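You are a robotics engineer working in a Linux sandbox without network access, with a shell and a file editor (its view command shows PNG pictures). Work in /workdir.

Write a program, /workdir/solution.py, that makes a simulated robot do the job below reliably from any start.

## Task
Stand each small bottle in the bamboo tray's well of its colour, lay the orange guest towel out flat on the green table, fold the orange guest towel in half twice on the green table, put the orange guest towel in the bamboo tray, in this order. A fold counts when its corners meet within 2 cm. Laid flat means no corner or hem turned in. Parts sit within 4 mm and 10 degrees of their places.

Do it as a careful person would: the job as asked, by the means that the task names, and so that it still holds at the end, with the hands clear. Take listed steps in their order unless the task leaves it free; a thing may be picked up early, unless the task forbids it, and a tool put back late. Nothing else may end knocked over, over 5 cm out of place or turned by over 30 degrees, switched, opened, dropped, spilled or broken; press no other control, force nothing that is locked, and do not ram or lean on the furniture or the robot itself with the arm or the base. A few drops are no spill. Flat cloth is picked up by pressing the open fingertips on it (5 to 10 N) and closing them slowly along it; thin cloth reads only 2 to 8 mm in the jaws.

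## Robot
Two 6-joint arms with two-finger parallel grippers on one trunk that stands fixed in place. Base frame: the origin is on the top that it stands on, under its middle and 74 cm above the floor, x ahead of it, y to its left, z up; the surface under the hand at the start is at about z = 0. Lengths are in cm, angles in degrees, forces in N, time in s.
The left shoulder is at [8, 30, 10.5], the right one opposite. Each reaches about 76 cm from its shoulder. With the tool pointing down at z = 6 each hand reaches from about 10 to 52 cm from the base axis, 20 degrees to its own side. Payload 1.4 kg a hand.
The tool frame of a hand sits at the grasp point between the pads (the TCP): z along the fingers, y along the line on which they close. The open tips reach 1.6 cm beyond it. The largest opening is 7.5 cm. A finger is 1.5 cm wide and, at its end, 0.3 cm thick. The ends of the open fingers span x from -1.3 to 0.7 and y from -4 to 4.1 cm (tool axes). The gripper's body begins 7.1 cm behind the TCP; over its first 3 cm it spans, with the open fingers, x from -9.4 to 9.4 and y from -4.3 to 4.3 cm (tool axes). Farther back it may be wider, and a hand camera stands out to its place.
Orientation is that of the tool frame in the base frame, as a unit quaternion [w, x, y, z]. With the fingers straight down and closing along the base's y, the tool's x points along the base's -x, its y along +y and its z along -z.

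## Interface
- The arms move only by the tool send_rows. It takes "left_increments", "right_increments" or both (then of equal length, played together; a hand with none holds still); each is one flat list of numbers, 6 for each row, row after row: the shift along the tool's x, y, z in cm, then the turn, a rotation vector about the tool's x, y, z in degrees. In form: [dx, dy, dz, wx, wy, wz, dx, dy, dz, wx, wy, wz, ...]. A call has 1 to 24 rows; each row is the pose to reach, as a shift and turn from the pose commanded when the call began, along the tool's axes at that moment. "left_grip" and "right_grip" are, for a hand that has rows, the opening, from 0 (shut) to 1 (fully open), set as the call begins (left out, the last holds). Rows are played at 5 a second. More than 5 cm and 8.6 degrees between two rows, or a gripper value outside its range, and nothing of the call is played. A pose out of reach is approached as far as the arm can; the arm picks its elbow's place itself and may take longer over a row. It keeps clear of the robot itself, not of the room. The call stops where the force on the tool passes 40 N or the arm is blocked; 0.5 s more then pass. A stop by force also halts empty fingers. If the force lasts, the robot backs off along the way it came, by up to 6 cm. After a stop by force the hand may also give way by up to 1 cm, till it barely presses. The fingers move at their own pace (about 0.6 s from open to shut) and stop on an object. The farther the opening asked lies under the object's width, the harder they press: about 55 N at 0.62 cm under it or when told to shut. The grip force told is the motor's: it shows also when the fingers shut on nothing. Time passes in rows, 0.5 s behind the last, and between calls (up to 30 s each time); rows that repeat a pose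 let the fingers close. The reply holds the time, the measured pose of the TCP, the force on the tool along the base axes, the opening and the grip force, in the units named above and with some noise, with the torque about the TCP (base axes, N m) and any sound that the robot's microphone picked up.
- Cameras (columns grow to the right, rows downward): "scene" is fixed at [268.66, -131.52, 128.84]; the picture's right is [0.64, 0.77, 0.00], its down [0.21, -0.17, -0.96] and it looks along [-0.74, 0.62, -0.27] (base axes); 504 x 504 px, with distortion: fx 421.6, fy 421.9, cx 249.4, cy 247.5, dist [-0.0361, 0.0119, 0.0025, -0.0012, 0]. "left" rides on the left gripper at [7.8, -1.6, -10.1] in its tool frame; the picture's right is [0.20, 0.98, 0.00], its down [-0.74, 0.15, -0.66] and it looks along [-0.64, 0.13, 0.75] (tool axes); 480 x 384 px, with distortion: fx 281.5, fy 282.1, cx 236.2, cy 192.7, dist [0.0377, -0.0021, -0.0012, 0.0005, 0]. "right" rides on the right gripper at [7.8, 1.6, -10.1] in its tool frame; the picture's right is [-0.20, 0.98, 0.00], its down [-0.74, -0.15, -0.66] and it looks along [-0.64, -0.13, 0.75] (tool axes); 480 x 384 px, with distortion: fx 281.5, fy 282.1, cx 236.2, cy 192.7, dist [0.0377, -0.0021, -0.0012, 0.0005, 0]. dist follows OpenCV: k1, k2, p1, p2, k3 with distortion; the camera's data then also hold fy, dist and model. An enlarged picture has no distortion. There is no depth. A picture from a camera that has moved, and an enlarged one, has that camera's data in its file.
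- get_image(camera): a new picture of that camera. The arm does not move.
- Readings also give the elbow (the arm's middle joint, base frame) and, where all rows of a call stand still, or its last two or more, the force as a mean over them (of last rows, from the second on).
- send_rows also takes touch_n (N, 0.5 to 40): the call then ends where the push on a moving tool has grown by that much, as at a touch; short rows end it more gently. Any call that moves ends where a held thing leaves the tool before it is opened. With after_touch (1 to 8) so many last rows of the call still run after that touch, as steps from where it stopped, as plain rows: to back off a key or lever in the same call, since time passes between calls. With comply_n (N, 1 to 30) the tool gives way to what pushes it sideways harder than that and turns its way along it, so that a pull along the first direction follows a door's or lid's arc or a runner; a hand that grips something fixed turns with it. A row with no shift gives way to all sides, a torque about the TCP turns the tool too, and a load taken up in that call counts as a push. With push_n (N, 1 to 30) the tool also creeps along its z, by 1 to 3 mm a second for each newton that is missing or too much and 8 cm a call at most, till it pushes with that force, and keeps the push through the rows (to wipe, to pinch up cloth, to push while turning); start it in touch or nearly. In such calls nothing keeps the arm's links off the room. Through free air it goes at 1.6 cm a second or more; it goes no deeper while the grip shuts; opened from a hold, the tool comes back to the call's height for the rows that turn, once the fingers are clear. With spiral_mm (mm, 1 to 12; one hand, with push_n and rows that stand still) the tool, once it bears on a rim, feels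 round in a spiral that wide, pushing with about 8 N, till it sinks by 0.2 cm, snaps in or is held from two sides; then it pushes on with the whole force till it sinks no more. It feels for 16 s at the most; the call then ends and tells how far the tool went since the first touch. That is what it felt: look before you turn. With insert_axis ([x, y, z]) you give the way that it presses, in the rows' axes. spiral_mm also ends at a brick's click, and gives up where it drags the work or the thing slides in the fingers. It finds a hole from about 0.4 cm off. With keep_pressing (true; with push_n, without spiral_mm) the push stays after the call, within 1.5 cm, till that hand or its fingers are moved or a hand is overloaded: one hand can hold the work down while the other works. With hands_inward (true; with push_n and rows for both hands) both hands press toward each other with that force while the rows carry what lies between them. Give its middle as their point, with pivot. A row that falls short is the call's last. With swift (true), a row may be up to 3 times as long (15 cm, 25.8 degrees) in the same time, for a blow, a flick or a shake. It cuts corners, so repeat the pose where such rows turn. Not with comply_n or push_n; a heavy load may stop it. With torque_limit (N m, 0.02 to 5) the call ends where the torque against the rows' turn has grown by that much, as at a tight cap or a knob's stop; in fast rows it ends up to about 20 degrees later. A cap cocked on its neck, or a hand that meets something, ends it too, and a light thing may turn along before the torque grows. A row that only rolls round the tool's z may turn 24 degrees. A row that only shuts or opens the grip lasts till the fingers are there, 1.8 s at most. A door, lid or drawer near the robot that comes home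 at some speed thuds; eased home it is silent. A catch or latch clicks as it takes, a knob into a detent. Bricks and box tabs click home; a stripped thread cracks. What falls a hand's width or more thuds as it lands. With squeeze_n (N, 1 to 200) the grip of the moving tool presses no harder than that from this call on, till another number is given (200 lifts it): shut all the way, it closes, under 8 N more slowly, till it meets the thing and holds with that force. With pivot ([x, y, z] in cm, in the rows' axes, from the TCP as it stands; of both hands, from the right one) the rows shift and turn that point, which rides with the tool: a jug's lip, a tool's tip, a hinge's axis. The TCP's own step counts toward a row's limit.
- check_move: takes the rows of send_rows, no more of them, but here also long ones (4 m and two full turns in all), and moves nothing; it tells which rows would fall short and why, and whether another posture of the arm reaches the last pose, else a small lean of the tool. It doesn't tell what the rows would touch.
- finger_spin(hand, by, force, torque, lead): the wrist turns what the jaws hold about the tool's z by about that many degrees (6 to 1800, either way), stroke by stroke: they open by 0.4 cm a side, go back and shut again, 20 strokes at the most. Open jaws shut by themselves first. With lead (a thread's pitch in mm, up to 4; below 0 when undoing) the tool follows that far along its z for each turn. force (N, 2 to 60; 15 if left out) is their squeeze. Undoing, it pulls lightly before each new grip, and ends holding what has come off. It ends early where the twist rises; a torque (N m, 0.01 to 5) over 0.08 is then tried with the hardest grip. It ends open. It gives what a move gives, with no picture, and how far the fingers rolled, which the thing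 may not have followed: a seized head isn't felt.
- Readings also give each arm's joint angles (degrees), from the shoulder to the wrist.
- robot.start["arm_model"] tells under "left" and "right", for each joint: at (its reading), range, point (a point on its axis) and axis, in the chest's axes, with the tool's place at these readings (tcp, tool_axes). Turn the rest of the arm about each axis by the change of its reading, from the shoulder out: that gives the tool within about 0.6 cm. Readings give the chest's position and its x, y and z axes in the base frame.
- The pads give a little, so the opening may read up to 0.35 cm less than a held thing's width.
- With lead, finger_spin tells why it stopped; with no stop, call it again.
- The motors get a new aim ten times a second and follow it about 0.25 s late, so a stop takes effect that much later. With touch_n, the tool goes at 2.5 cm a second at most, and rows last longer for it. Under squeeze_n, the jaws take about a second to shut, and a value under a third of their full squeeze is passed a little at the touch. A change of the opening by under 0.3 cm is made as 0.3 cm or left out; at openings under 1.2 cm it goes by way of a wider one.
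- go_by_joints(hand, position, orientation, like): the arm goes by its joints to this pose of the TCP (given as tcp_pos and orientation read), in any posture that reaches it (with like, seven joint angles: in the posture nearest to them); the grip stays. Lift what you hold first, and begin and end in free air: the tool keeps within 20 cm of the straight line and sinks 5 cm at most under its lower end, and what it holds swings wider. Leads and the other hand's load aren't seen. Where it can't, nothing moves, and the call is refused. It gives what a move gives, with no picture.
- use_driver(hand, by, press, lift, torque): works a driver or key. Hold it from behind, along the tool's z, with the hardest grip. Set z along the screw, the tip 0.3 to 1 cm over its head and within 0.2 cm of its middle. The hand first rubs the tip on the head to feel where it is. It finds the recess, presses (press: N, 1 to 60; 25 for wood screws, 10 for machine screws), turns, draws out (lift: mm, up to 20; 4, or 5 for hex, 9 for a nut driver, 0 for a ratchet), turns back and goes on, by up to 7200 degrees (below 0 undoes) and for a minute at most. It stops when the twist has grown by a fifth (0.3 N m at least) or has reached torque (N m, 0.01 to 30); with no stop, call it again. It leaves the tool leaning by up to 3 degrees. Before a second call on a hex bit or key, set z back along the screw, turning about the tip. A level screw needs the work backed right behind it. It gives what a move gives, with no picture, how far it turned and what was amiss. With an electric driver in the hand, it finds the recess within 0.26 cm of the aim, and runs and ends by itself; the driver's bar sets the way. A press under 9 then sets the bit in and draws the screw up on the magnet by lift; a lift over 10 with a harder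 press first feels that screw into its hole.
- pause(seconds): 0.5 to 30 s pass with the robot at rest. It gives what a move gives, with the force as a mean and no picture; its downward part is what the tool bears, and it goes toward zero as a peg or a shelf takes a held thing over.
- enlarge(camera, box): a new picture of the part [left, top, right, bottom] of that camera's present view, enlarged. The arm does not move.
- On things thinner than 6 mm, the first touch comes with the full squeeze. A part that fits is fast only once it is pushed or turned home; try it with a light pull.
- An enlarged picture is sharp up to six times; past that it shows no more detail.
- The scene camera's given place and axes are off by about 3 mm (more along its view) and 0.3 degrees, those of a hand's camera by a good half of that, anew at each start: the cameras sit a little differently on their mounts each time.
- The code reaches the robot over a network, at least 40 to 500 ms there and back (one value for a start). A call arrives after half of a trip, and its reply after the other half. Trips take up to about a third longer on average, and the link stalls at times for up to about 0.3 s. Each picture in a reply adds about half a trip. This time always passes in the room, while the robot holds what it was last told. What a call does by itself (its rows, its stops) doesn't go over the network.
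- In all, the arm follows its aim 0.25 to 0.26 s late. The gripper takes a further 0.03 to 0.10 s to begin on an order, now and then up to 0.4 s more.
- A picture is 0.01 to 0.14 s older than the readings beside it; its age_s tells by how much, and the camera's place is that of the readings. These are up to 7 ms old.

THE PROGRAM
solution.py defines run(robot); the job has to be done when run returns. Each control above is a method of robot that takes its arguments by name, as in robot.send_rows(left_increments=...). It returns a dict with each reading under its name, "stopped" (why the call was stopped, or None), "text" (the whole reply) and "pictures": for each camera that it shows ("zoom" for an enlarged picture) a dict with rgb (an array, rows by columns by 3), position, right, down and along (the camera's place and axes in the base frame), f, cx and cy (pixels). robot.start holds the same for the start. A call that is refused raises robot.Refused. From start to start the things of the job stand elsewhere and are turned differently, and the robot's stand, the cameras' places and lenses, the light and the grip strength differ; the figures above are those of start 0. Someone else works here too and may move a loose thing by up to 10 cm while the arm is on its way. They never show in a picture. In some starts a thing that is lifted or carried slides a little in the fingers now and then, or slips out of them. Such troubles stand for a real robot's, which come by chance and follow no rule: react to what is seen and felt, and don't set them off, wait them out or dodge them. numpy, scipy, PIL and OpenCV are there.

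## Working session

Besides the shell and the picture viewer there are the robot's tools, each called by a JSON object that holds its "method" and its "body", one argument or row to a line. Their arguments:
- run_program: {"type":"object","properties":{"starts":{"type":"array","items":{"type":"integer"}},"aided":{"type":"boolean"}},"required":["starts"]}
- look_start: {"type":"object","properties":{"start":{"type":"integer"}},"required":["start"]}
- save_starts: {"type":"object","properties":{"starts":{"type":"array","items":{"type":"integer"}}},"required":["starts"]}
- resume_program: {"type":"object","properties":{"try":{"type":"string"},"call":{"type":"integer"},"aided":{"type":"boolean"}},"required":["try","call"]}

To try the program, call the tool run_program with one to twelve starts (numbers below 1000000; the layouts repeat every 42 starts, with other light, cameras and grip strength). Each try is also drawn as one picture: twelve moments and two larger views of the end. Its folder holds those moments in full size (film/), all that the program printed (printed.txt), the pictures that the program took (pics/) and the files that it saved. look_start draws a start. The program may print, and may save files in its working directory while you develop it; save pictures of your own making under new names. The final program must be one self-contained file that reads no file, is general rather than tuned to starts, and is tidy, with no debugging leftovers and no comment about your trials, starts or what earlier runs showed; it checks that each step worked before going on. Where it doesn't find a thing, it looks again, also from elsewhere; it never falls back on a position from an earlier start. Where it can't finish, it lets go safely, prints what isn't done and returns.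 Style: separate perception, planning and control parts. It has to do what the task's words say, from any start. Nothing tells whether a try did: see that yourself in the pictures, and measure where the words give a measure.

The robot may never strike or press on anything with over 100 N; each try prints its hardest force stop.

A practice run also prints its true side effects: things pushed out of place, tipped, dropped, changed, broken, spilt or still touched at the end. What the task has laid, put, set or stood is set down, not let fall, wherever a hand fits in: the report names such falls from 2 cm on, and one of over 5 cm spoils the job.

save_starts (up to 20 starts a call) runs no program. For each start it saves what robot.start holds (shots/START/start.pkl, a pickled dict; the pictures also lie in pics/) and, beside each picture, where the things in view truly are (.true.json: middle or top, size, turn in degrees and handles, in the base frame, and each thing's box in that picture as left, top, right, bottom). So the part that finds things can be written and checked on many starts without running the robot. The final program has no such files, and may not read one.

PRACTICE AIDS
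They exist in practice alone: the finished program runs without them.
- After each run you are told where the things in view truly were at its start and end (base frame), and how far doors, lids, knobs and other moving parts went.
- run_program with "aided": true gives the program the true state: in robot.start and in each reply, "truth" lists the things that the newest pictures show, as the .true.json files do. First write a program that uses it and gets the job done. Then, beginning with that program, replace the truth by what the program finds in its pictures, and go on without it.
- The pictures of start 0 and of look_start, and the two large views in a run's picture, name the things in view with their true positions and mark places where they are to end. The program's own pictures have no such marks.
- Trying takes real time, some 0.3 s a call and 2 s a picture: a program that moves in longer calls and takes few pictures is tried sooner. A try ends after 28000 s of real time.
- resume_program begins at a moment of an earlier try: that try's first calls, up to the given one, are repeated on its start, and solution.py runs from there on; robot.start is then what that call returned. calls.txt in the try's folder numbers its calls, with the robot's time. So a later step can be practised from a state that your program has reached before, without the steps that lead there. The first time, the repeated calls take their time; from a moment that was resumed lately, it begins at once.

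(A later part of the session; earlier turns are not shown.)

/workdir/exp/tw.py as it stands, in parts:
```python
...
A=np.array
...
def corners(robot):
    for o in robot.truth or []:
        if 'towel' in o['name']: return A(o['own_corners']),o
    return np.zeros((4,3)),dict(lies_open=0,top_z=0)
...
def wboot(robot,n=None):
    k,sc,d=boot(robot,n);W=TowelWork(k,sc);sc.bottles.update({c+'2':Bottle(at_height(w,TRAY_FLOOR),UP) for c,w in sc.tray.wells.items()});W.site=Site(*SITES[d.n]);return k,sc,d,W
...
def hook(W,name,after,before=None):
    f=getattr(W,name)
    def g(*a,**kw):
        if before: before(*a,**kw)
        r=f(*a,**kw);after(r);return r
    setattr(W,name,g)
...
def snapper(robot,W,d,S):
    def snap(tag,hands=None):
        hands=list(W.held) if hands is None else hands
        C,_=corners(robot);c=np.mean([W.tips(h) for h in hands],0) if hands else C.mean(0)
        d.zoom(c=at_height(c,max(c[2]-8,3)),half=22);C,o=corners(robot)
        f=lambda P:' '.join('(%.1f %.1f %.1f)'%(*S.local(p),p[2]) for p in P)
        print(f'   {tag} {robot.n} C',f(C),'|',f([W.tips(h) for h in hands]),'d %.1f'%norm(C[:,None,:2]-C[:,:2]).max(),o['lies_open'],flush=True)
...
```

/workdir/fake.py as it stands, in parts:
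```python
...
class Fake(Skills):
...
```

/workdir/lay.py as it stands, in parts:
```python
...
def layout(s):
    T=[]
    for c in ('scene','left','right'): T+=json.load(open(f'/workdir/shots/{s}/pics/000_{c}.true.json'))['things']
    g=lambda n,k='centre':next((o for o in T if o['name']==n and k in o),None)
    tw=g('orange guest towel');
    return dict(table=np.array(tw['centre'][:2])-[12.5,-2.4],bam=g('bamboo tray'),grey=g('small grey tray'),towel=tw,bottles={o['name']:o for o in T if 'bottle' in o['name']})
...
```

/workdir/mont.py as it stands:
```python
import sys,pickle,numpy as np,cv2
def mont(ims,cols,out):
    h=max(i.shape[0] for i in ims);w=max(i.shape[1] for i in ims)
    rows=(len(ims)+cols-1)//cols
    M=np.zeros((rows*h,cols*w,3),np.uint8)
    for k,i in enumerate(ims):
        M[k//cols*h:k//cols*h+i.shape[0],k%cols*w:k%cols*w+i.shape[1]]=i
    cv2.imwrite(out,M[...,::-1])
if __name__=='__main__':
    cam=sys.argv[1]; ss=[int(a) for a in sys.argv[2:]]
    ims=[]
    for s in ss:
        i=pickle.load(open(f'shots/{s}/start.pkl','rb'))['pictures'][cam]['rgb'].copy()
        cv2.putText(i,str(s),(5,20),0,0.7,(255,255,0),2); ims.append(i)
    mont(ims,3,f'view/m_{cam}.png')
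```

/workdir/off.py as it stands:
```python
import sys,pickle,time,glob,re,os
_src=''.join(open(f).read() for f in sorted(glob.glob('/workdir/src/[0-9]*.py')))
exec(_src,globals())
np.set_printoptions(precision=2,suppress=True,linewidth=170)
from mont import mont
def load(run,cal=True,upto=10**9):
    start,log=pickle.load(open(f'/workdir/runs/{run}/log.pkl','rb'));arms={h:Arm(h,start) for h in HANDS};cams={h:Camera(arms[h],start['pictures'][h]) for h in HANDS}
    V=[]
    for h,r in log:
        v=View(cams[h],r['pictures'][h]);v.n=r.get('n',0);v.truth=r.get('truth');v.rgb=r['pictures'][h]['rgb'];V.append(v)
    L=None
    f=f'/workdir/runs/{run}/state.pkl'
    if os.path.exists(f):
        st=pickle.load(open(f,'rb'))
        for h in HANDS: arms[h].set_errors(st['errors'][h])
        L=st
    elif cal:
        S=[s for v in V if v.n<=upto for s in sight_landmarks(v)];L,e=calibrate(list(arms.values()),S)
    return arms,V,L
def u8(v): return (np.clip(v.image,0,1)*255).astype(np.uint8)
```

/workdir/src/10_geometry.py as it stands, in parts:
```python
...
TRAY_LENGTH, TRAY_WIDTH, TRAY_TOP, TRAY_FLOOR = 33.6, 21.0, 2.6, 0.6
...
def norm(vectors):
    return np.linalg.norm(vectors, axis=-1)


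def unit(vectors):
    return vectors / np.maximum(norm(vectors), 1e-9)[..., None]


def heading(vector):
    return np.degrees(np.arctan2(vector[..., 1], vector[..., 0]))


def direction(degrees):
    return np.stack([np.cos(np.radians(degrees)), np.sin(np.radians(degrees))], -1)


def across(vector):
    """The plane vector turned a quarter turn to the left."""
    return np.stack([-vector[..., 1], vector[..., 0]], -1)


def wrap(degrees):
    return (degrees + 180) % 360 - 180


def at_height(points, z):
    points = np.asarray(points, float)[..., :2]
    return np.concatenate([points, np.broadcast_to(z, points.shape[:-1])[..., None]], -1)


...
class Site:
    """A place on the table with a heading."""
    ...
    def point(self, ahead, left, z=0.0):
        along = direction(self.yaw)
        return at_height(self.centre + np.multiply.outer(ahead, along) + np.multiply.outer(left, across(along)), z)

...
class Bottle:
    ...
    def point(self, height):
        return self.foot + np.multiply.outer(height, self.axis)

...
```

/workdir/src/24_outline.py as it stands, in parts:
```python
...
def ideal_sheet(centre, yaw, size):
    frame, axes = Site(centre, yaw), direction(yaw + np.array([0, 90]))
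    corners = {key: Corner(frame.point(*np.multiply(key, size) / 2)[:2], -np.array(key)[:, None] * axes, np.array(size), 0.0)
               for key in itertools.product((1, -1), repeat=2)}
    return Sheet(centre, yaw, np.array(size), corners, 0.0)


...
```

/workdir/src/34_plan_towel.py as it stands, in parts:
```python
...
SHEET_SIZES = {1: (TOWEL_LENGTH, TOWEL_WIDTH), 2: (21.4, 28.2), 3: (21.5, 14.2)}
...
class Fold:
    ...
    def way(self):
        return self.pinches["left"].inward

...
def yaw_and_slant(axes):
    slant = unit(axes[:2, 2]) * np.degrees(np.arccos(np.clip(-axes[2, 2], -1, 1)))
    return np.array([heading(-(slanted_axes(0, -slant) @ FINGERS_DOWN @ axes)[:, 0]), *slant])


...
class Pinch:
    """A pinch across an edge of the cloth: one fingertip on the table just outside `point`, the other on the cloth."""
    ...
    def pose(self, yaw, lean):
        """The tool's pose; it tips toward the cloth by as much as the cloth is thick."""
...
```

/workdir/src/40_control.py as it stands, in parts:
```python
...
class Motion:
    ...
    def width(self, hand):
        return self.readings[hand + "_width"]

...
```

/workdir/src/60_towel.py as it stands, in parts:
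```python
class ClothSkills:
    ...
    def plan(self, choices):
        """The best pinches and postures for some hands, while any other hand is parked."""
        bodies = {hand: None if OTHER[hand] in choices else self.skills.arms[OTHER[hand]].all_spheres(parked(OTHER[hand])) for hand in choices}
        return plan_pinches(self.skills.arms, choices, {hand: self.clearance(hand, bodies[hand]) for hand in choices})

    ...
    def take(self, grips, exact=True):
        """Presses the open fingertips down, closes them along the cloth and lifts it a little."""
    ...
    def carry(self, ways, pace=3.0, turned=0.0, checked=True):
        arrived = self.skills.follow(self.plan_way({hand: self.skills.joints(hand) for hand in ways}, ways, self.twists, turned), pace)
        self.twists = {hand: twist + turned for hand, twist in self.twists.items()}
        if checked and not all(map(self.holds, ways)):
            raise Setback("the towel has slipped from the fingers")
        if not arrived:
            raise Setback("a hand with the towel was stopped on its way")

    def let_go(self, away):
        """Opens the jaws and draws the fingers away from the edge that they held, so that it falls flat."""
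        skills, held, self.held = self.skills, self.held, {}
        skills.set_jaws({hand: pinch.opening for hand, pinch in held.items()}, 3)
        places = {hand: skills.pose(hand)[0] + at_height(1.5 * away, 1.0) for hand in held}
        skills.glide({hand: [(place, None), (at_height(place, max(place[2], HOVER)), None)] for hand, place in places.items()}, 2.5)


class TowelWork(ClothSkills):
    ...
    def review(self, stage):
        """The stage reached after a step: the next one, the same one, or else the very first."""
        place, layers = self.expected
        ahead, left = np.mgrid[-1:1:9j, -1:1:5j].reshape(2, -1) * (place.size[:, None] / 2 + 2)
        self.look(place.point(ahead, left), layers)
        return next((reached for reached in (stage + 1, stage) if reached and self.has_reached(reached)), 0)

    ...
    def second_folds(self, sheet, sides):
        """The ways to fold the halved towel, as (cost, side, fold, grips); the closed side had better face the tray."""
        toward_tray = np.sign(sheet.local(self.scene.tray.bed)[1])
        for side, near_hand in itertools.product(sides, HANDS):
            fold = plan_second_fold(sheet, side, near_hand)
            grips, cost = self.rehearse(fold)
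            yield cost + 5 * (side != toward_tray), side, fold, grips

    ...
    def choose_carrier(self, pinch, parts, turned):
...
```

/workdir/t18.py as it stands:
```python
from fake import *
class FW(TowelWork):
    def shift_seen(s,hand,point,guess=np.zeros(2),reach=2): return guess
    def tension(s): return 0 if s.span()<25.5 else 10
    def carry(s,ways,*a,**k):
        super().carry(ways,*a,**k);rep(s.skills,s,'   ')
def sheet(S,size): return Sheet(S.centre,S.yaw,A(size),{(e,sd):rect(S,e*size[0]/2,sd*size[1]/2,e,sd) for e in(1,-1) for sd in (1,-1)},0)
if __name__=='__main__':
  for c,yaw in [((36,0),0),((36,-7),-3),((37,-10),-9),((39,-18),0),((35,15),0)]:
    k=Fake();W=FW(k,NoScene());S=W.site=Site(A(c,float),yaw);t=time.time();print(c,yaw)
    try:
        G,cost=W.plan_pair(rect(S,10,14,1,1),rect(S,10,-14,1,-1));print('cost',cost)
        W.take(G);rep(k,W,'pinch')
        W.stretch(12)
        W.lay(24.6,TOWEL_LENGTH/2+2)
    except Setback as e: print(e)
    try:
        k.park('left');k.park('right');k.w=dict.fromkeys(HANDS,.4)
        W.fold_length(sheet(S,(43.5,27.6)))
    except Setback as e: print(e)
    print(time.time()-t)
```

```bash
cd /workdir && ls runs | tail -12; cat runs/049*/printed.txt; cat runs/047_start1/printed.txt; cat pm.py; cat build.sh; python3 - <<'E'
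import json,glob
f=sorted(glob.glob('shots/1/*.true.json')+glob.glob('shots/1/pics/*.true.json'))
print(f)
d=json.load(open(f[0]))
for o in (d if isinstance(d,list) else d.get('things',d)):
    if 'towel' in o['name'] or 'bamboo' in o['name']: print(o)
E
```

```text
045_start26
045_start3
045_start32
045_start39
045_start8
046_start1
046_start14
046_start3
046_start8
047_start1
048_start8
049_start1
3
[ 25.89 -12.57] [21.93 14.1 ]
left [-88.42 -15.6  -27.71]
   pre 20 C (11.1 -6.4 0.3) (10.6 -7.0 0.7) (10.7 -7.7 1.4) (11.5 -5.5 1.8) |  d 2.4 0.28
w 1.17    taken 31 C (11.4 -5.1 0.3) (10.9 -5.7 1.9) (11.1 -6.5 3.1) (10.5 -4.6 5.9) | (7.7 0.3 3.3) d 2.0 0.26
   hang 35 C (9.6 37.6 18.6) (9.3 36.0 20.7) (7.0 32.8 21.1) (5.5 34.0 24.1) | (3.2 39.5 21.0) d 5.5 0.09
   down 37 C (20.5 39.0 0.9) (22.6 38.5 0.9) (23.3 37.6 1.3) (23.4 38.9 3.8) | (19.7 44.0 2.8) d 3.1 0.23
   open 40 C (20.1 38.5 0.9) (22.3 38.0 0.9) (22.9 37.2 1.3) (23.7 39.0 1.4) | (21.7 44.3 11.4) d 3.6 0.27
 n13 t260 S0>1 1.0 sz [44.  26.8] rag 0.9
  fold side 1 pull 16.9 near r    pre   14 C (21.9 -13.9 0.3) (-21.0 -13.7 1.2) (-21.0 12.8 0.3) (22.4 13.5 1.2) | (-9.5 43.7 16.8) (-1.0 -36.9 17.5)
   pinch [-21.9  11.4] [-22.2 -11.9] [-96.   1. -24.] [84.  2. -8.]
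[ 0.5 -0.3][0. 0.]w 0.26 0.24    taken 25 C (21.4 -13.6 0.3) (-20.5 -13.5 3.6) (-20.0 12.0 3.1) (20.9 13.8 1.2) | (-20.0 11.2 3.0) (-20.6 -12.3 2.8)
   carry 29 C (4.5 -15.0 0.3) (-5.7 -14.4 11.3) (-5.0 11.9 11.1) (4.1 12.3 1.2) | (-4.9 11.7 10.6) (-5.3 -13.1 10.7)
[-17.7   0.3][-17.6  -0.2]   carry 33 C (4.6 -15.0 0.3) (2.3 -16.1 2.3) (2.7 10.3 2.1) (4.3 12.2 1.2) | (2.7 10.3 1.5) (2.2 -14.8 1.4)
   open  36 C (4.5 -14.7 0.3) (4.2 -15.4 0.9) (4.3 11.7 1.8) (4.3 12.3 1.2) | (3.7 11.4 11.3) (3.1 -16.0 11.3)
 n50 t339 S1>2 0.52 sz [21.4 27.6] rag 0.8 yaw -5 C [[11.2, -13.5, 0.3], [10.9, -14.2, 0.9], [11.4, 13.5, 1.2], [11.3, 12.9, 1.8]] d 0.8
  fold side 1 pull 0.0 near r    pre   52 C (11.2 -13.5 0.3) (10.9 -14.2 0.9) (11.3 12.9 1.8) (11.4 13.5 1.2) | (5.0 -35.5 17.4) (-1.9 45.2 16.8)
   pinch [-9.2 13.8] [ 9.3 13.8] [176.  11.  -9.] [ -6. -13.  -7.]
[ 0.  -0.2][ 0.4 -0.1]w 0.55 0.44    taken 69 C (11.1 -13.4 0.3) (10.8 -13.9 0.9) (11.3 10.9 4.2) (11.0 11.1 3.7) | (-8.6 10.4 2.6) (8.7 10.7 2.6)
   carry 78 C (11.1 -13.4 0.3) (10.8 -13.9 0.9) (10.5 -5.1 10.4) (10.3 -5.1 9.8) | (-9.1 -5.3 8.5) (9.0 -5.3 8.4)
[0.8 0. ][-0.6  0.1]   carry 82 C (11.3 -13.7 0.3) (10.9 -14.2 0.8) (10.4 -10.4 5.0) (10.2 -10.3 4.4) | (-9.2 -10.5 2.9) (9.0 -10.6 2.8)
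   open  85 C (11.8 -13.3 0.3) (11.4 -13.9 0.7) (11.5 -14.6 1.4) (12.2 -12.3 1.8) | (-10.8 -12.2 11.4) (12.0 -13.2 11.8)
 n97 t417 S2>3 0.28 sz [21.9 14.4] rag 1.4 yaw -2 C [[0.0, 0.0, 0.3], [-0.5, -0.6, 0.7], [-0.3, -1.3, 1.4], [0.5, 0.9, 1.8]] d 2.4
   pre   99 C (11.3 -6.2 0.3) (10.9 -6.9 0.7) (11.0 -7.6 1.4) (11.8 -5.3 1.8) | (0.3 52.6 16.6)
   pinch [0.2 7.2] [ -2.  -1. -16.]
[0. 0.]w 0.86    taken 110 C (11.1 -6.1 0.3) (10.7 -6.7 0.7) (10.8 -7.4 1.4) (11.6 -5.0 1.8) | (-0.4 3.5 3.1)
   carry 113 C (16.7 35.9 2.5) (19.5 35.0 2.8) (23.2 33.9 3.2) (24.0 34.5 6.6) | (15.7 29.2 16.2)
   carry 115 C (18.0 40.2 0.9) (20.8 39.7 0.8) (24.6 37.2 2.1) (24.7 39.4 3.4) | (11.9 45.1 2.7)
   open  118 C (18.1 40.2 0.9) (20.8 39.7 0.8) (24.7 37.3 1.9) (24.8 39.5 3.3) | (11.6 46.9 11.5)
 n126 t462 S3>4 0.25 sz [20.9 14.4] rag 2.8 yaw 14 C [[0.0, 0.0, 0.8], [-2.5, 1.2, 0.9], [3.1, -3.4, 1.9], [3.8, -1.3, 3.3]] d 7.2
DONE
"""pm.py 'glob' ... : montage of run pictures"""
import sys,glob,cv2,numpy as np
from mont import mont
a=sys.argv[1:];cols=4;h=380
while a[0].startswith('-'):
    o=a.pop(0)
    if o[1]=='c':cols=int(o[2:])
    if o[1]=='h':h=int(o[2:])
ims=[]
for g in a:
    for f in sorted(glob.glob('runs/'+g)):
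        if not f.endswith('png'):continue
        i=cv2.imread(f)[...,::-1];i=cv2.resize(i,None,fx=h/i.shape[0],fy=h/i.shape[0],interpolation=cv2.INTER_AREA)
        i=cv2.copyMakeBorder(i,0,0,0,max(0,int(h*1.25)-i.shape[1]),0)[:,:int(h*1.25)].copy();p=f.split('/')
        cv2.putText(i,p[1][:3]+' '+p[1].split('start')[1]+' '+p[-1][:-4],(4,14),0,.5,(255,255,0),1);ims.append(i)
mont(ims,cols,'view/m.png');print(len(ims))
#!/bin/bash
# build.sh [dev files...] : concatenates the sources (and dev files) into solution.py
cd /workdir; cat src/[0-9]*.py "$@" > solution.py; python3 -c "import ast;ast.parse(open('solution.py').read())"
['shots/1/pics/000_left.true.json', 'shots/1/pics/000_right.true.json', 'shots/1/pics/000_scene.true.json']
{'name': 'bamboo tray', 'centre': [37.5, 28.3, 1.3], 'size': [21.0, 33.6, 2.6], 'yaw': 102.0, 'tilt': 0, 'foot_top_z': [0.0, 2.6], 'box': [56, -4, 401, 221]}
{'name': 'orange guest towel', 'centre': [40.5, -7.4, 2.0], 'corners': [[41.4, 4.9, 1.0], [30.3, -14.5, 0.5], [39.6, -21.0, 0.7], [49.2, 0.9, 2.8]], 'top_z': 6.8, 'own_corners': [[37.7, -16.3, 0.3], [45.3, -4.3, 0.3], [49.2, 0.9, 2.8], [32.4, -15.0, 0.3]], 'lies_open': 0.27}
{'name': 'bamboo tray', 'top': [40.2, 28.8, 0.6], 'size': [19.8, 27.0], 'yaw': 102.0}
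```

```bash
cd /workdir && cat >> exp/tw.py <<'E'
def top_view(W,d,hand='left'):
    W.expected=ideal_sheet(W.scene.tray.bed,heading(W.scene.tray.along),SHEET_SIZES[3]),4
    W.review(3)
E
cat > exp/e24.py <<'E'
def stow3(W,snap,off,twist):
    sheet,tray=W.sheet(),W.scene.tray;k=W.skills
    along=direction(sheet.yaw);bed=Site(tray.bed,heading(tray.along))
    pinch=Pinch((sheet.corners[1,1].tip+sheet.corners[1,-1].tip)/2-W.side*off*across(along),-along,4)
    end=bed.point(12.0-pinch.flap,-W.side*off)[:2];way=Site(end,bed.yaw-W.side*twist)
    drop=(21.5-pinch.flap)*np.cos(np.radians(twist))+(7.1+off)*np.sin(np.radians(twist));s=-drop-0.5
    parts=([at_height(pinch.point-along*8,14),at_height(pinch.point-along*16,drop+4),at_height(pinch.point-along*14,drop+12),way.point(s,0,drop+12)],
           [way.point(s,0,drop+3)],[way.point(s+.24*drop,0,.94*drop+.6),way.point(s+.41*drop,0,.83*drop+.6),way.point(-3,0,7),way.point(0,0,TRAY_FLOOR+2)])
    turned=wrap(way.yaw-sheet.yaw)
    hand,grips=W.choose_carrier(pinch,parts,turned);print(hand,yaw_and_slant(k.arms[hand].pose(grips[hand][1])[1]),drop)
    snap('pre');W.take(grips);snap('taken')
    W.carry({hand:parts[0]},2,turned);W.carry({hand:parts[1]},1.5);snap('hang');W.carry({hand:parts[2][:2]},1.5);snap('mid');W.carry({hand:parts[2][2:]},1.5,W.side*twist);snap('down');W.let_go(tray.along);snap('open',[hand])
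@guarded
def run(robot):
    k,sc,d,W=wboot(robot,1);hook(W,'shut',lambda r:print('w',*(k.width(h) for h in W.held),end=' '))
    W.site=Site(A([36,-2.5]),0);W.side=1
    W.expected=ideal_sheet(A([28,-11.]),-2,SHEET_SIZES[3]),4
    print(W.review(2));S=W.sheet();print(S.centre,S.size)
    stow3(W,snapper(robot,W,d,S),4.6,22);top_view(W,d)
E
./build.sh exp/common.py exp/tw.py exp/e24.py
```

```text
(no output)
```

{"method": "resume_program", "body": {
  "try": "047_start1",
  "call": 235,
  "aided": true
}}

```text
start 1: the program ran to its end; ended at 449 s after 19 calls; force stops 0; side effects: none; picture: runs/050_start1/film.png
truly, at the start (base frame, cm): bamboo tray middle [37.5, 28.3, 1.3], turned 102.0 degrees; small hand cream bottle middle [42.3, -31.2, 4.3], turned 75.0 degrees; small bath foam bottle middle [49.6, -39.6, 4.3], turned 75.0 degrees; small shower gel bottle middle [48.3, -32.8, 4.3], turned 75.0 degrees; small sun lotion bottle middle [37.7, -36.3, 4.3], turned 75.0 degrees; small pillow mist bottle middle [43.7, -38.0, 4.3], turned 75.0 degrees; orange guest towel middle [40.5, -7.4, 2.0], its own corners [[37.7, -16.3, 0.3], [45.3, -4.3, 0.3], [49.2, 0.9, 2.8], [32.4, -15.0, 0.3]], 27% lying open; green table top [28.0, -5.0, 0.0], turned 90.0 degrees; bamboo tray top [40.2, 28.8, 0.6], turned 102.0 degrees; small grey tray middle [44.5, -35.0, 0.7], turned 75.0 degrees
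truly, at the end (base frame, cm): bamboo tray middle [37.5, 28.3, 1.3], turned 102.0 degrees; small hand cream bottle middle [42.3, -31.2, 4.3], turned 75.0 degrees; small bath foam bottle middle [49.6, -39.6, 4.3], turned 75.0 degrees; small shower gel bottle middle [48.3, -32.8, 4.3], turned 75.0 degrees; small sun lotion bottle middle [37.7, -36.3, 4.3], turned 75.0 degrees; small pillow mist bottle middle [43.7, -38.0, 4.3], turned 75.0 degrees; orange guest towel middle [26.4, -13.0, 1.2], its own corners [[36.7, -19.4, 0.3], [36.2, -20.0, 0.7], [36.3, -20.7, 1.4], [37.2, -18.5, 1.8]], 28% lying open; green table top [28.0, -5.0, 0.0], turned 90.0 degrees; bamboo tray top [40.2, 28.8, 0.6], turned 102.0 degrees; small grey tray middle [44.5, -35.0, 0.7], turned 75.0 degrees
3
[ 25.81 -12.43] [21.92 13.99]
FAILED 19 Setback('neither hand can take the towel to the tray') ['run:2401', 'stow3:2392', 'choose_carrier:2191']
```

```bash
cd /workdir && cat fake.py t35.py lay.py; python3 lay.py | head -50
```

```text
"""kinematic stand-in for the robot, to test plans offline"""
from off import *
A=np.array
class Fake(Skills):
    def __init__(s,n=1):
        class R: pass
        r=R();r.start=pickle.load(open(f'/workdir/shots/{n}/start.pkl','rb'));super().__init__(r)
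        s.q={h:PARKED+[25*SIDE[h],0,0,0,0,0] for h in HANDS};s.w=dict.fromkeys(HANDS,.4);s.log=[]
    def joints(s,h): return s.q[h]
    def width(s,h): return s.w[h]
    def follow(s,paths,pace=0,grips=None,**o):
        for h,p in paths.items(): s.q[h]=p[-1]
        s.log.append(paths);return True
    def play(s,rows,grips=None,**o): return s.follow(rows)
class NoScene:
    def blocks(s): return []
def rect(S,a,l,sa,sl):
    return Corner(S.point(a,l)[:2],A([-sa*direction(S.yaw),-sl*across(direction(S.yaw))]),A([30,28.]),0)
def rep(k,W,tag):
    P=k.log[-1];g=min(k.arms[h].clearance(P[h],[],k.arms[OTHER[h]].all_spheres(P[OTHER[h]] if OTHER[h] in P else k.q[OTHER[h]],3.6),3.6,floor=-1.5).min() for h in P)
    print(tag,f'gap {g:.1f}',*(f'{h[0]} m {Arm.joint_margin(P[h]).min():.0f} dq {np.abs(np.diff(P[h],axis=0)).max():.0f} q {P[h][-1].round().astype(int)} ys {yaw_and_slant(k.pose(h)[1]).round().astype(int)}' for h in P))
_pc=plan_carrying
import builtins
def plan_carrying_dbg(arms,starts,tips,yaws,gaps):
    P=_pc(arms,starts,tips,yaws,gaps);G=gaps(P)
    for i in range(0,len(P),2): print(tips[i,:,2].round(),P[i].round().astype(int).tolist(),G[i].round(1))
    return P
def dbg(): _pc.__globals__['plan_carrying']=plan_carrying_dbg
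from t18 import *
class Tr: 
    bed=A([40,30.]);along=A([1.,0])
class Sc(NoScene): tray=Tr()
k=Fake();W=FW(k,Sc())
for x in eval(sys.argv[1]):
  for y in (-22,-14,-7,0,7,14):
    row=f'x{x} y{y:4d} '
    for yaw in (-10,0,10):
        S=ideal_sheet(A([x,y],float),yaw,SHEET_SIZES[2]);row+=f'| yaw{yaw:3d} '
        for cost,side,fold,grips in W.second_folds(S,(1,-1)):
            cost-=25*(side!=1);row+=f'{cost:4.0f}' if cost<999 else '   -'
    print(row,flush=True)
import json,glob,numpy as np,cv2
def layout(s):
    T=[]
    for c in ('scene','left','right'): T+=json.load(open(f'/workdir/shots/{s}/pics/000_{c}.true.json'))['things']
    g=lambda n,k='centre':next((o for o in T if o['name']==n and k in o),None)
    tw=g('orange guest towel');
    return dict(table=np.array(tw['centre'][:2])-[12.5,-2.4],bam=g('bamboo tray'),grey=g('small grey tray'),towel=tw,bottles={o['name']:o for o in T if 'bottle' in o['name']})
def rect(c,w,l,yaw):
    a=np.radians(yaw);u=np.array([np.cos(a),np.sin(a)]);v=np.array([-u[1],u[0]]);c=np.array(c[:2])
    return np.array([c+u*w/2*i+v*l/2*j for i,j in((-1,-1),(1,-1),(1,1),(-1,1))])
if __name__=='__main__':
    from scipy import ndimage
    ims=[]
    for s in range(42):
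        L=layout(s);k=2.5
        px=lambda P:np.round(np.c_[(85-np.array(P)[:,1])*k,(66-np.array(P)[:,0])*k]).astype(np.int32)
        im=np.full((int(82*k),int(165*k),3),40,np.uint8)
        cv2.fillPoly(im,[px(rect(L['table'],69,119,0))],(139,174,150))
        for o,col in((L['bam'],(60,140,200)),(L['grey'],(90,90,90))):
            if o: cv2.fillPoly(im,[px(rect(o['centre'],*o['size'][:2],o['yaw']))],col)
        for y in(30,-30): cv2.fillPoly(im,[px(rect((6,y),7,20,0))],(0,0,0))
        cv2.circle(im,tuple(px([[0,0]])[0]),int(4.5*k),(0,0,0),-1)
        free=(im==(139,174,150)).all(2);D=ndimage.distance_transform_edt(free)/k
        best={}
        for yaw in range(-90,90,5):
            K=np.zeros((141,141),np.uint8);P=rect((0,0),44.4,30,yaw);cv2.fillPoly(K,[np.round(np.c_[70-P[:,1]*k,70-P[:,0]*k]).astype(np.int32)],1)
            E=cv2.erode(D.astype(np.float32),K,borderValue=0);
            yy=85-np.arange(E.shape[1])/k;E[:,np.abs(yy)>28]=0
            i=np.unravel_index(E.argmax(),E.shape);best[yaw]=(E[i],66-i[0]/k,85-i[1]/k)
        y=max(best,key=lambda y:best[y][0]);
        cv2.polylines(im,[px(rect(best[y][1:],44.4,30,y))],True,(0,60,255),1);cv2.putText(im,f'{s} c{best[y][0]:.1f} y{y} c0 {best[0][0]:.1f} c90 {best[-90][0]:.1f}',(2,12),0,.45,(255,255,255),1);ims.append(im[...,::-1])
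    from mont import mont
    mont([cv2.resize(i,None,fx=.8,fy=.8,interpolation=cv2.INTER_AREA) for i in ims],5,'view/m.png')
```

```bash
cd /workdir && cat t18.py off.py | head -70; python3 - <<'E'
from lay import *
for s in range(42):
    L=layout(s);b=L['bam'];a=np.radians(b['yaw']-90);al=np.array([np.cos(a),np.sin(a)]);al*=np.sign(al[0])
    g=L['grey']
    print(s,(np.array(b['centre'][:2])+2.7*al).round(0),round(np.degrees(np.arctan2(al[1],al[0]))),'grey',g and (g['centre'][:2],g['yaw']),'tab',L['table'].round(0),end=' ;  ' if s%2==0 else '\n')
E
```

```text
from fake import *
class FW(TowelWork):
    def shift_seen(s,hand,point,guess=np.zeros(2),reach=2): return guess
    def tension(s): return 0 if s.span()<25.5 else 10
    def carry(s,ways,*a,**k):
        super().carry(ways,*a,**k);rep(s.skills,s,'   ')
def sheet(S,size): return Sheet(S.centre,S.yaw,A(size),{(e,sd):rect(S,e*size[0]/2,sd*size[1]/2,e,sd) for e in(1,-1) for sd in (1,-1)},0)
if __name__=='__main__':
  for c,yaw in [((36,0),0),((36,-7),-3),((37,-10),-9),((39,-18),0),((35,15),0)]:
    k=Fake();W=FW(k,NoScene());S=W.site=Site(A(c,float),yaw);t=time.time();print(c,yaw)
    try:
        G,cost=W.plan_pair(rect(S,10,14,1,1),rect(S,10,-14,1,-1));print('cost',cost)
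        W.take(G);rep(k,W,'pinch')
        W.stretch(12)
        W.lay(24.6,TOWEL_LENGTH/2+2)
    except Setback as e: print(e)
    try:
        k.park('left');k.park('right');k.w=dict.fromkeys(HANDS,.4)
        W.fold_length(sheet(S,(43.5,27.6)))
    except Setback as e: print(e)
    print(time.time()-t)
import sys,pickle,time,glob,re,os
_src=''.join(open(f).read() for f in sorted(glob.glob('/workdir/src/[0-9]*.py')))
exec(_src,globals())
np.set_printoptions(precision=2,suppress=True,linewidth=170)
from mont import mont
def load(run,cal=True,upto=10**9):
    start,log=pickle.load(open(f'/workdir/runs/{run}/log.pkl','rb'));arms={h:Arm(h,start) for h in HANDS};cams={h:Camera(arms[h],start['pictures'][h]) for h in HANDS}
    V=[]
    for h,r in log:
        v=View(cams[h],r['pictures'][h]);v.n=r.get('n',0);v.truth=r.get('truth');v.rgb=r['pictures'][h]['rgb'];V.append(v)
    L=None
    f=f'/workdir/runs/{run}/state.pkl'
    if os.path.exists(f):
        st=pickle.load(open(f,'rb'))
        for h in HANDS: arms[h].set_errors(st['errors'][h])
        L=st
    elif cal:
        S=[s for v in V if v.n<=upto for s in sight_landmarks(v)];L,e=calibrate(list(arms.values()),S)
    return arms,V,L
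def u8(v): return (np.clip(v.image,0,1)*255).astype(np.uint8)
0 [36. 31.] 23 grey ([41.2, -36.4], 73.0) tab [28. -5.] ;  1 [40. 29.] 12 grey ([44.5, -35.0], 75.0) tab [28. -5.]
2 [45. 26.] 8 grey ([40.0, -34.6], 111.0) tab [28. -5.] ;  3 [45. 35.] -5 grey ([37.1, -30.1], 100.0) tab [28.  5.]
4 [36. 27.] -21 grey ([31.7, -36.5], 100.0) tab [23. -5.] ;  5 [35. 35.] 7 grey ([38.4, -24.5], 108.0) tab [28.  5.]
6 [39. 32.] -10 grey ([42.3, -33.4], 111.0) tab [28. -5.] ;  7 [41. 22.] -10 grey ([42.9, -35.4], 94.0) tab [28. -5.]
8 [36. 28.] 1 grey ([43.1, -33.9], 106.0) tab [28. -5.] ;  9 [34. 35.] -3 grey ([36.6, -32.8], 82.0) tab [28. -5.]
10 [38. 24.] -7 grey ([44.0, -32.4], 98.0) tab [28. -5.] ;  11 [39. 44.] 18 grey ([40.4, -18.6], 120.0) tab [28. 15.]
12 [33. 36.] -5 grey ([41.1, -35.2], 82.0) tab [28. -5.] ;  13 [41. 24.] -18 grey ([43.1, -38.7], 109.0) tab [28. -5.]
14 [45. 23.] 1 grey ([40.6, -36.2], 72.0) tab [28. -5.] ;  15 [37. 33.] -17 grey ([44.1, -39.7], 66.0) tab [28. -5.]
16 [34. 42.] -14 grey ([37.2, -18.5], 61.0) tab [28. 15.] ;  17 [42. 31.] 1 grey ([42.6, -36.0], 93.0) tab [28.  0.]
18 [38. 33.] 13 grey ([42.6, -34.7], 115.0) tab [28. -5.] ;  19 [33. 31.] 6 grey ([44.1, -41.1], 85.0) tab [28. -5.]
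20 [35. 18.] -18 grey ([40.4, -50.4], 92.0) tab [ 28. -15.] ;  21 [46. 30.] 5 grey ([36.6, -34.1], 90.0) tab [28. -5.]
22 [38. 22.] -17 grey ([37.7, -35.6], 102.0) tab [28. -5.] ;  23 [37. 32.] -7 grey ([36.3, -39.0], 77.0) tab [23. -5.]
24 [35. 24.] -12 grey ([35.9, -34.5], 102.0) tab [28. -5.] ;  25 [38. 32.] -16 grey ([42.7, -36.3], 72.0) tab [28. -5.]
26 [39. 26.] 4 grey ([35.5, -40.9], 89.0) tab [ 23. -10.] ;  27 [38. 39.] -9 grey ([38.5, -33.1], 85.0) tab [28.  0.]
28 [37. 24.] 2 grey ([31.9, -32.9], 111.0) tab [18. -5.] ;  29 [34. 53.] 2 grey ([30.8, -11.2], 78.0) tab [23. 20.]
30 [41. 32.] 2 grey ([34.5, -39.5], 103.0) tab [23. -5.] ;  31 [44. 30.] 0 grey ([40.5, -38.8], 71.0) tab [28. -5.]
32 [32. 11.] -7 grey ([42.8, -47.9], 66.0) tab [ 28. -15.] ;  33 [34. 22.] -7 grey ([40.3, -39.4], 71.0) tab [ 28. -10.]
34 [35. 40.] -1 grey ([45.4, -19.0], 58.0) tab [28. 15.] ;  35 [39. 39.] 6 grey ([40.9, -24.6], 72.0) tab [23.  5.]
36 [41. 23.] -9 grey ([43.7, -47.1], 56.0) tab [ 28. -15.] ;  37 [35. 56.] 6 grey ([38.9, -17.4], 98.0) tab [28. 15.]
38 [39. 45.] 11 grey ([43.2, -16.9], 99.0) tab [28. 15.] ;  39 [27. 58.] -12 grey ([31.8, -10.3], 107.0) tab [23. 20.]
40 [41. 37.] 12 grey ([37.0, -36.7], 67.0) tab [28. -5.] ;  41 [32. 51.] 18 grey ([39.5, -20.4], 104.0) tab [28. 15.]
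```

```bash
cd /workdir && cat > exp/e24.py <<'E'
def stow4(W,snap,z=6.0,L=10.0):
    sheet,tray=W.sheet(),W.scene.tray;k=W.skills
    out=W.side*across(direction(sheet.yaw));bed=Site(tray.bed,heading(across(tray.along)))
    pinch=Pinch((sheet.corners[1,W.side].tip+sheet.corners[-1,W.side].tip)/2,-out,4)
    a0=pinch.point-out*(L+2);a1=bed.point(-12-L+6,0)[:2];d1=direction(bed.yaw);r=norm(a1-a0)/3
    t=np.linspace(0,1,9)[:,None];P=[a0,a0+r*out,a1-r*d1,a1]
    axle=(1-t)**3*P[0]+3*t*(1-t)**2*P[1]+3*t*t*(1-t)*P[2]+t**3*P[3];tan=unit((1-t)**2*(P[1]-P[0])+2*t*(1-t)*(P[2]-P[1])+t*t*(P[3]-P[2]))
    hitch=axle+L*tan;yaws=heading(tan);print(hitch.round(1).tolist(),yaws.round())
    grips=W.plan({'left':[(pinch,0)]})[0];hand='left'
    snap('pre');W.take(grips);snap('taken')
    W.carry({hand:[at_height(hitch[0],z-1)]},1.5)
    for i,j in ((0,2),(2,4),(4,6),(6,8)):
        W.carry({hand:list(at_height(hitch[i+1:j+1],z if j>4 else z-1))},1.5,wrap(yaws[j]-yaws[i]));snap('s%d'%j)
    W.carry({hand:[bed.point(3,0,z)]},1.5);snap('over')
    W.carry({hand:[bed.point(8.3-pinch.flap,0,TRAY_FLOOR+2)]},1.5);snap('down');W.let_go(d1);snap('open',[hand])
@guarded
def run(robot):
    k,sc,d,W=wboot(robot,1);hook(W,'shut',lambda r:print('w',*(k.width(h) for h in W.held),end=' '))
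    W.site=Site(A([36,-2.5]),0);W.side=1
    W.expected=ideal_sheet(A([28,-11.]),-2,SHEET_SIZES[3]),4
    print(W.review(2));S=W.sheet();print(S.centre,S.size)
    stow4(W,snapper(robot,W,d,S));top_view(W,d)
E
./build.sh exp/common.py exp/tw.py exp/e24.py
```

```text
(no output)
```

{"method": "resume_program", "body": {
  "try": "047_start1",
  "call": 235,
  "aided": true
}}

```text
start 1: the program ran to its end; ended at 503 s after 56 calls; force stops 0; side effects: none; picture: runs/051_start1/film.png
truly, at the start (base frame, cm): bamboo tray middle [37.5, 28.3, 1.3], turned 102.0 degrees; small hand cream bottle middle [42.3, -31.2, 4.3], turned 75.0 degrees; small bath foam bottle middle [49.6, -39.6, 4.3], turned 75.0 degrees; small shower gel bottle middle [48.3, -32.8, 4.3], turned 75.0 degrees; small sun lotion bottle middle [37.7, -36.3, 4.3], turned 75.0 degrees; small pillow mist bottle middle [43.7, -38.0, 4.3], turned 75.0 degrees; orange guest towel middle [40.5, -7.4, 2.0], its own corners [[37.7, -16.3, 0.3], [45.3, -4.3, 0.3], [49.2, 0.9, 2.8], [32.4, -15.0, 0.3]], 27% lying open; green table top [28.0, -5.0, 0.0], turned 90.0 degrees; bamboo tray top [40.2, 28.8, 0.6], turned 102.0 degrees; small grey tray middle [44.5, -35.0, 0.7], turned 75.0 degrees
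truly, at the end (base frame, cm): bamboo tray middle [37.5, 28.3, 1.3], turned 102.0 degrees; small hand cream bottle middle [42.3, -31.2, 4.3], turned 75.0 degrees; small bath foam bottle middle [49.6, -39.6, 4.3], turned 75.0 degrees; small shower gel bottle middle [48.3, -32.8, 4.3], turned 75.0 degrees; small sun lotion bottle middle [37.7, -36.3, 4.3], turned 75.0 degrees; small pillow mist bottle middle [43.7, -38.0, 4.3], turned 75.0 degrees; orange guest towel middle [40.1, 29.9, 1.9], its own corners [[51.4, 25.0, 0.9], [50.8, 24.6, 1.5], [50.9, 24.1, 2.1], [51.6, 26.2, 2.5]], 26% lying open; green table top [28.0, -5.0, 0.0], turned 90.0 degrees; bamboo tray top [40.2, 28.8, 0.6], turned 102.0 degrees; small grey tray middle [44.5, -35.0, 0.7], turned 75.0 degrees
3
[ 25.85 -12.57] [21.98 14.25]
[[26.3, -7.5], [30.8, -4.0], [35.1, -1.2], [39.1, 1.7], [42.7, 5.1], [45.6, 9.1], [46.9, 13.8], [45.6, 18.8], [41.4, 23.0]] [ 88.  67.  54.  47.  46.  49.  59.  77. 102.]
   pre 21 C (11.1 -6.4 0.3) (10.6 -7.1 0.7) (10.7 -7.8 1.4) (11.5 -5.5 1.8) |  d 2.4 0.28
w 0.81    taken 32 C (10.7 -6.3 0.3) (10.2 -6.8 0.7) (10.3 -7.4 1.4) (11.1 -5.1 1.8) | (-0.1 3.6 3.0) d 2.4 0.24
   s2 35 C (14.4 -1.0 0.3) (13.7 -1.3 0.7) (13.5 -1.9 1.3) (15.3 -0.3 1.8) | (8.7 11.5 5.0) d 2.3 0.22
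   s4 37 C (19.4 4.8 0.3) (18.7 4.7 0.7) (18.4 4.2 1.4) (20.4 5.3 1.8) | (16.5 18.2 5.2) d 2.2 0.22
   s6 39 C (25.9 14.7 0.3) (25.2 14.4 0.7) (25.0 13.8 1.4) (26.7 15.2 1.8) | (20.5 27.1 5.9) d 2.2 0.21
   s8 41 C (25.7 27.7 0.3) (25.2 27.2 0.6) (25.2 26.7 1.2) (26.2 28.8 1.7) | (14.5 36.2 5.9) d 2.3 0.22
   over 43 C (24.1 38.3 0.9) (23.6 37.9 1.5) (23.8 37.4 2.1) (24.3 39.2 2.5) | (11.8 44.8 6.1) d 1.9 0.21
   down 45 C (24.1 38.4 0.9) (23.5 38.0 1.5) (23.7 37.5 2.1) (24.3 39.4 2.5) | (11.7 46.6 2.9) d 2.0 0.23
   open 48 C (24.2 38.4 0.9) (23.7 38.0 1.5) (23.8 37.5 2.1) (24.4 39.6 2.5) | (11.4 48.1 11.4) d 2.2 0.26
```

```bash
cd /workdir && ls runs/051_start1/pics | grep png | tr '\n' ' '; python3 pm.py -c4 -h300 '051_start1/pics/*zoom.png' '051_start1/pics/*left.png'
```

```text
281_right.png 285_right.png 289_right.png 293_right.png 296_right.png 298_zoom.png 300_left.png 310_zoom.png 313_zoom.png 315_zoom.png 317_zoom.png 319_zoom.png 322_zoom.png 324_zoom.png 327_zoom.png 331_left.png 334_left.png 12
```

View /workdir/view/m.png

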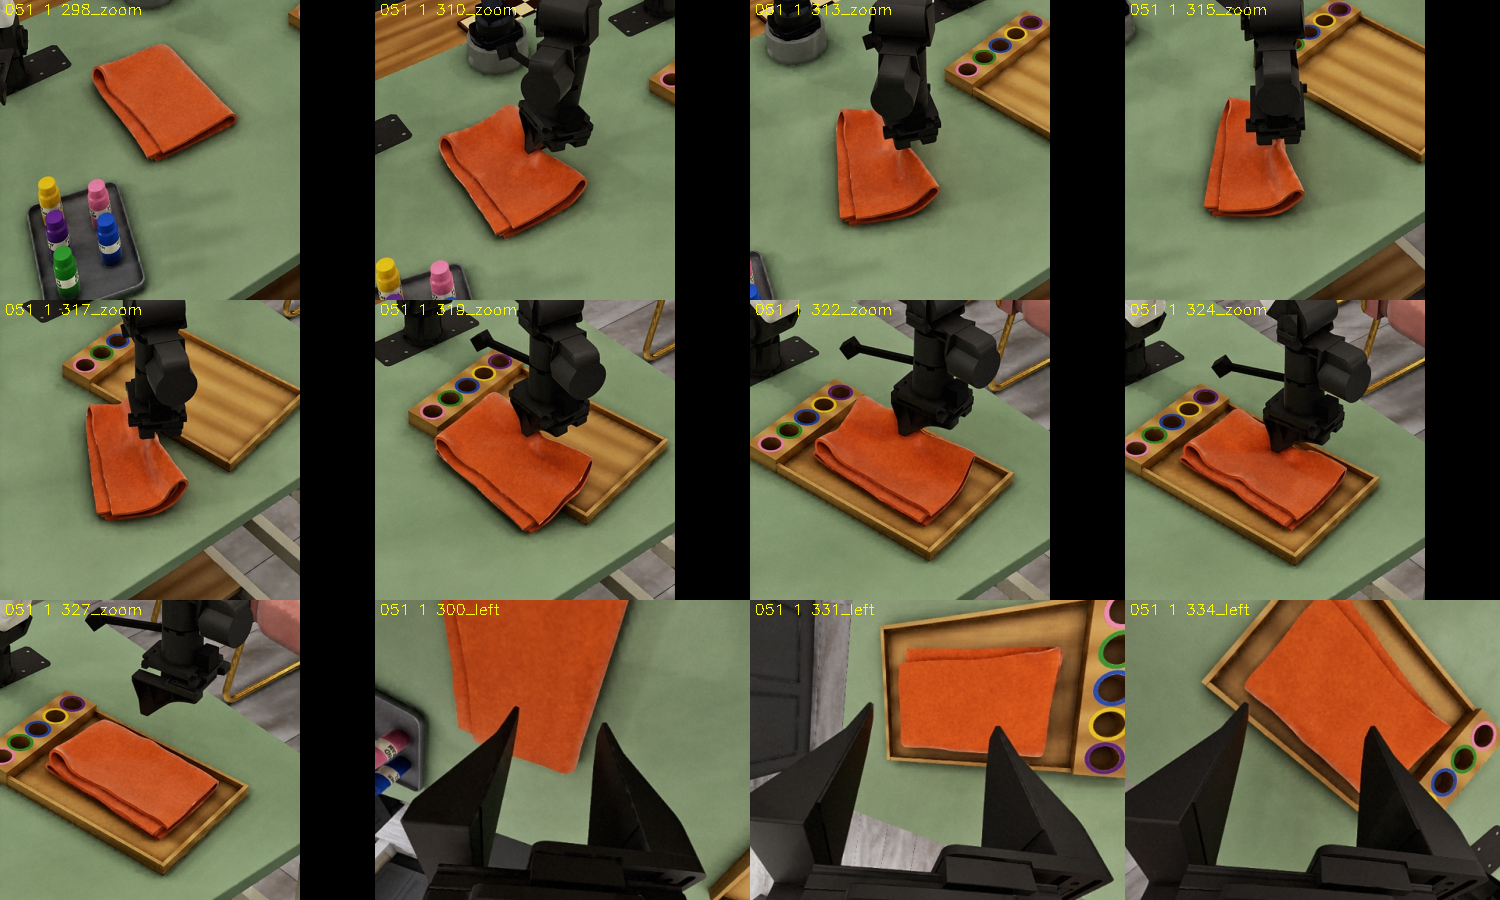

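```bash
cd /workdir
cat > t37.py <<'E'
from t18 import *
class Tr: 
    bed=A([40,60.]);along=A([1.,0])
class Sc(NoScene): tray=Tr()
k=Fake();W=FW(k,Sc())
yaws=(-10,0,10,20,30,45)
print('          ',*(f'{y:9d}' for y in yaws))
for x in eval(sys.argv[1]):
  for y in (-20,-12,-6,0,6,12,18,24):
    row=f'x{x} y{y:4d} '
    for yaw in yaws:
        S=ideal_sheet(A([x,y],float),yaw,SHEET_SIZES[2]);row+=f' |'
        for cost,side,fold,grips in W.second_folds(S,(1,)):
            row+=f'{cost:4.0f}' if cost<999 else '   -'
    print(row,flush=True)
E
(time python3 t37.py '(25,28,31)' > view/a.txt) 2>&1 | grep real & python3 t37.py '(34,38,42)' > view/b.txt; wait; cat view/a.txt view/b.txt
```

```text
Still running in the background as job /tmp/bash_jobs.1000/24f34342e74f (pid 9532).
```

```bash
cd /workdir && cat view/a.txt view/b.txt; nproc; env | grep -i thread; ps aux --sort=-%cpu | head -5
```

```text
                 -10         0        10        20        30        45
x25 y -20  |  16  26 |  21  18 |   -  10 |  19  11 |   -  11 |   -  52
x25 y -12  |  17  23 |  35  44 |   -  23 |  33  52 |   -  11 |   -  10
x25 y  -6  |  16  25 |  29  14 |   -  11 |   -  50 |   -   - |   -  52
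x25 y   0  |  49  28 |   -  14 |  27  13 |   -  10 |   -  34 |   -   -
x25 y   6  |   -   - |   -   - |   -  58 |   -  18 |   -  10 |   -  46
x25 y  12  |   -   - |   -   - |   -   - |   -   - |   -  63 |   -  17
x25 y  18  |   -   - |   -   - |   -   - |   -   - |   -   - |   -   -
x25 y  24  |   -   - |   -   - |   -   - |   -   - |   -   - |   -   -
x28 y -20  |  16  26 |  18  22 |   -  10 |  23  10 |  29  10 |   -  25
x28 y -12  |  23  25 |  29  18 |   -  15 |   -  11 |  25  10 |   -   9
x28 y  -6  |  20  25 |  29  16 |  38  15 |   -  11 |   -  29 |   -  10
x28 y   0  |   -  28 |  35  25 |  28  14 |  36  10 |   -  10 |   -  37
x28 y   6  |   -   - |   -   - |   -  26 |   -  16 |  27   9 |   -  14
x28 y  12  |   -   - |   -   - |   -   - |   -   - |   -  24 |   -  11
x28 y  18  |   -   - |   -   - |   -   - |   -   - |   -   - |   -  37
x28 y  24  |   -   - |   -   - |   -   - |   -   - |   -   - |   -   -
x31 y -20  |  17  27 |  28  17 |  27  11 |  26  10 |   -  10 |   -  27
                 -10         0        10        20        30        45
x34 y -20  |   -  28 |  28  23 |  27  13 |  26   9 |   -   9 |   -  14
x34 y -12  |   -  28 |   -  27 |  28  17 |  26   9 |  28   9 |   -   9
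x34 y  -6  |   -   - |   -  26 |  28  15 |  29   9 |  29   9 |   -   9
x34 y   0  |   -   - |   -  25 |   -  25 |   -  11 |   -   9 |   -   9
x34 y   6  |   -   - |   -   - |   -  24 |   -  24 |   -  10 |   -   8
x34 y  12  |   -   - |   -   - |   -   - |   -   - |   -  26 |   -   8
x34 y  18  |   -   - |   -   - |   -   - |   -   - |   -   - |   -  18
x34 y  24  |   -   - |   -   - |   -   - |   -   - |   -   - |   -  28
x38 y -20  |   -   - |   -  27 |  27  22 |   -  11 |   -   9 |   -   9
x38 y -12  |   -   - |   -   - |  28  16 |  29   9 |   -   9 |   -   9
x38 y  -6  |   -   - |   -   - |   -  26 |   -  10 |   -   9 |   -   9
x38 y   0  |   -   - |   -  26 |   -   - |   -  13 |   -   8 |   -   8
x38 y   6  |   -   - |   -   - |   -   - |   -  24 |   -  10 |   -   8
x38 y  12  |   -   - |   -   - |   -   - |   -   - |   -  21 |   -   8
x38 y  18  |   -   - |   -   - |   -   - |   -   - |   -   - |   -  12
x38 y  24  |   -   - |   -   - |   -   - |   -   - |   -   - |   -  27
2
USER       PID %CPU %MEM    VSZ   RSS TTY      STAT START   TIME COMMAND
root         1  0.4  0.3  67244 14556 ?        S<Ll Dec25   2:04 /process_api --firecracker-init --addr 0.0.0.0:2024 --max-ws-buffer-size 32768 --block-local-connections --log-vsock-port 5002 --control-vsock-port 5001 --listen-vsock-port 2024 --tcp-readiness-only --auth-required
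```

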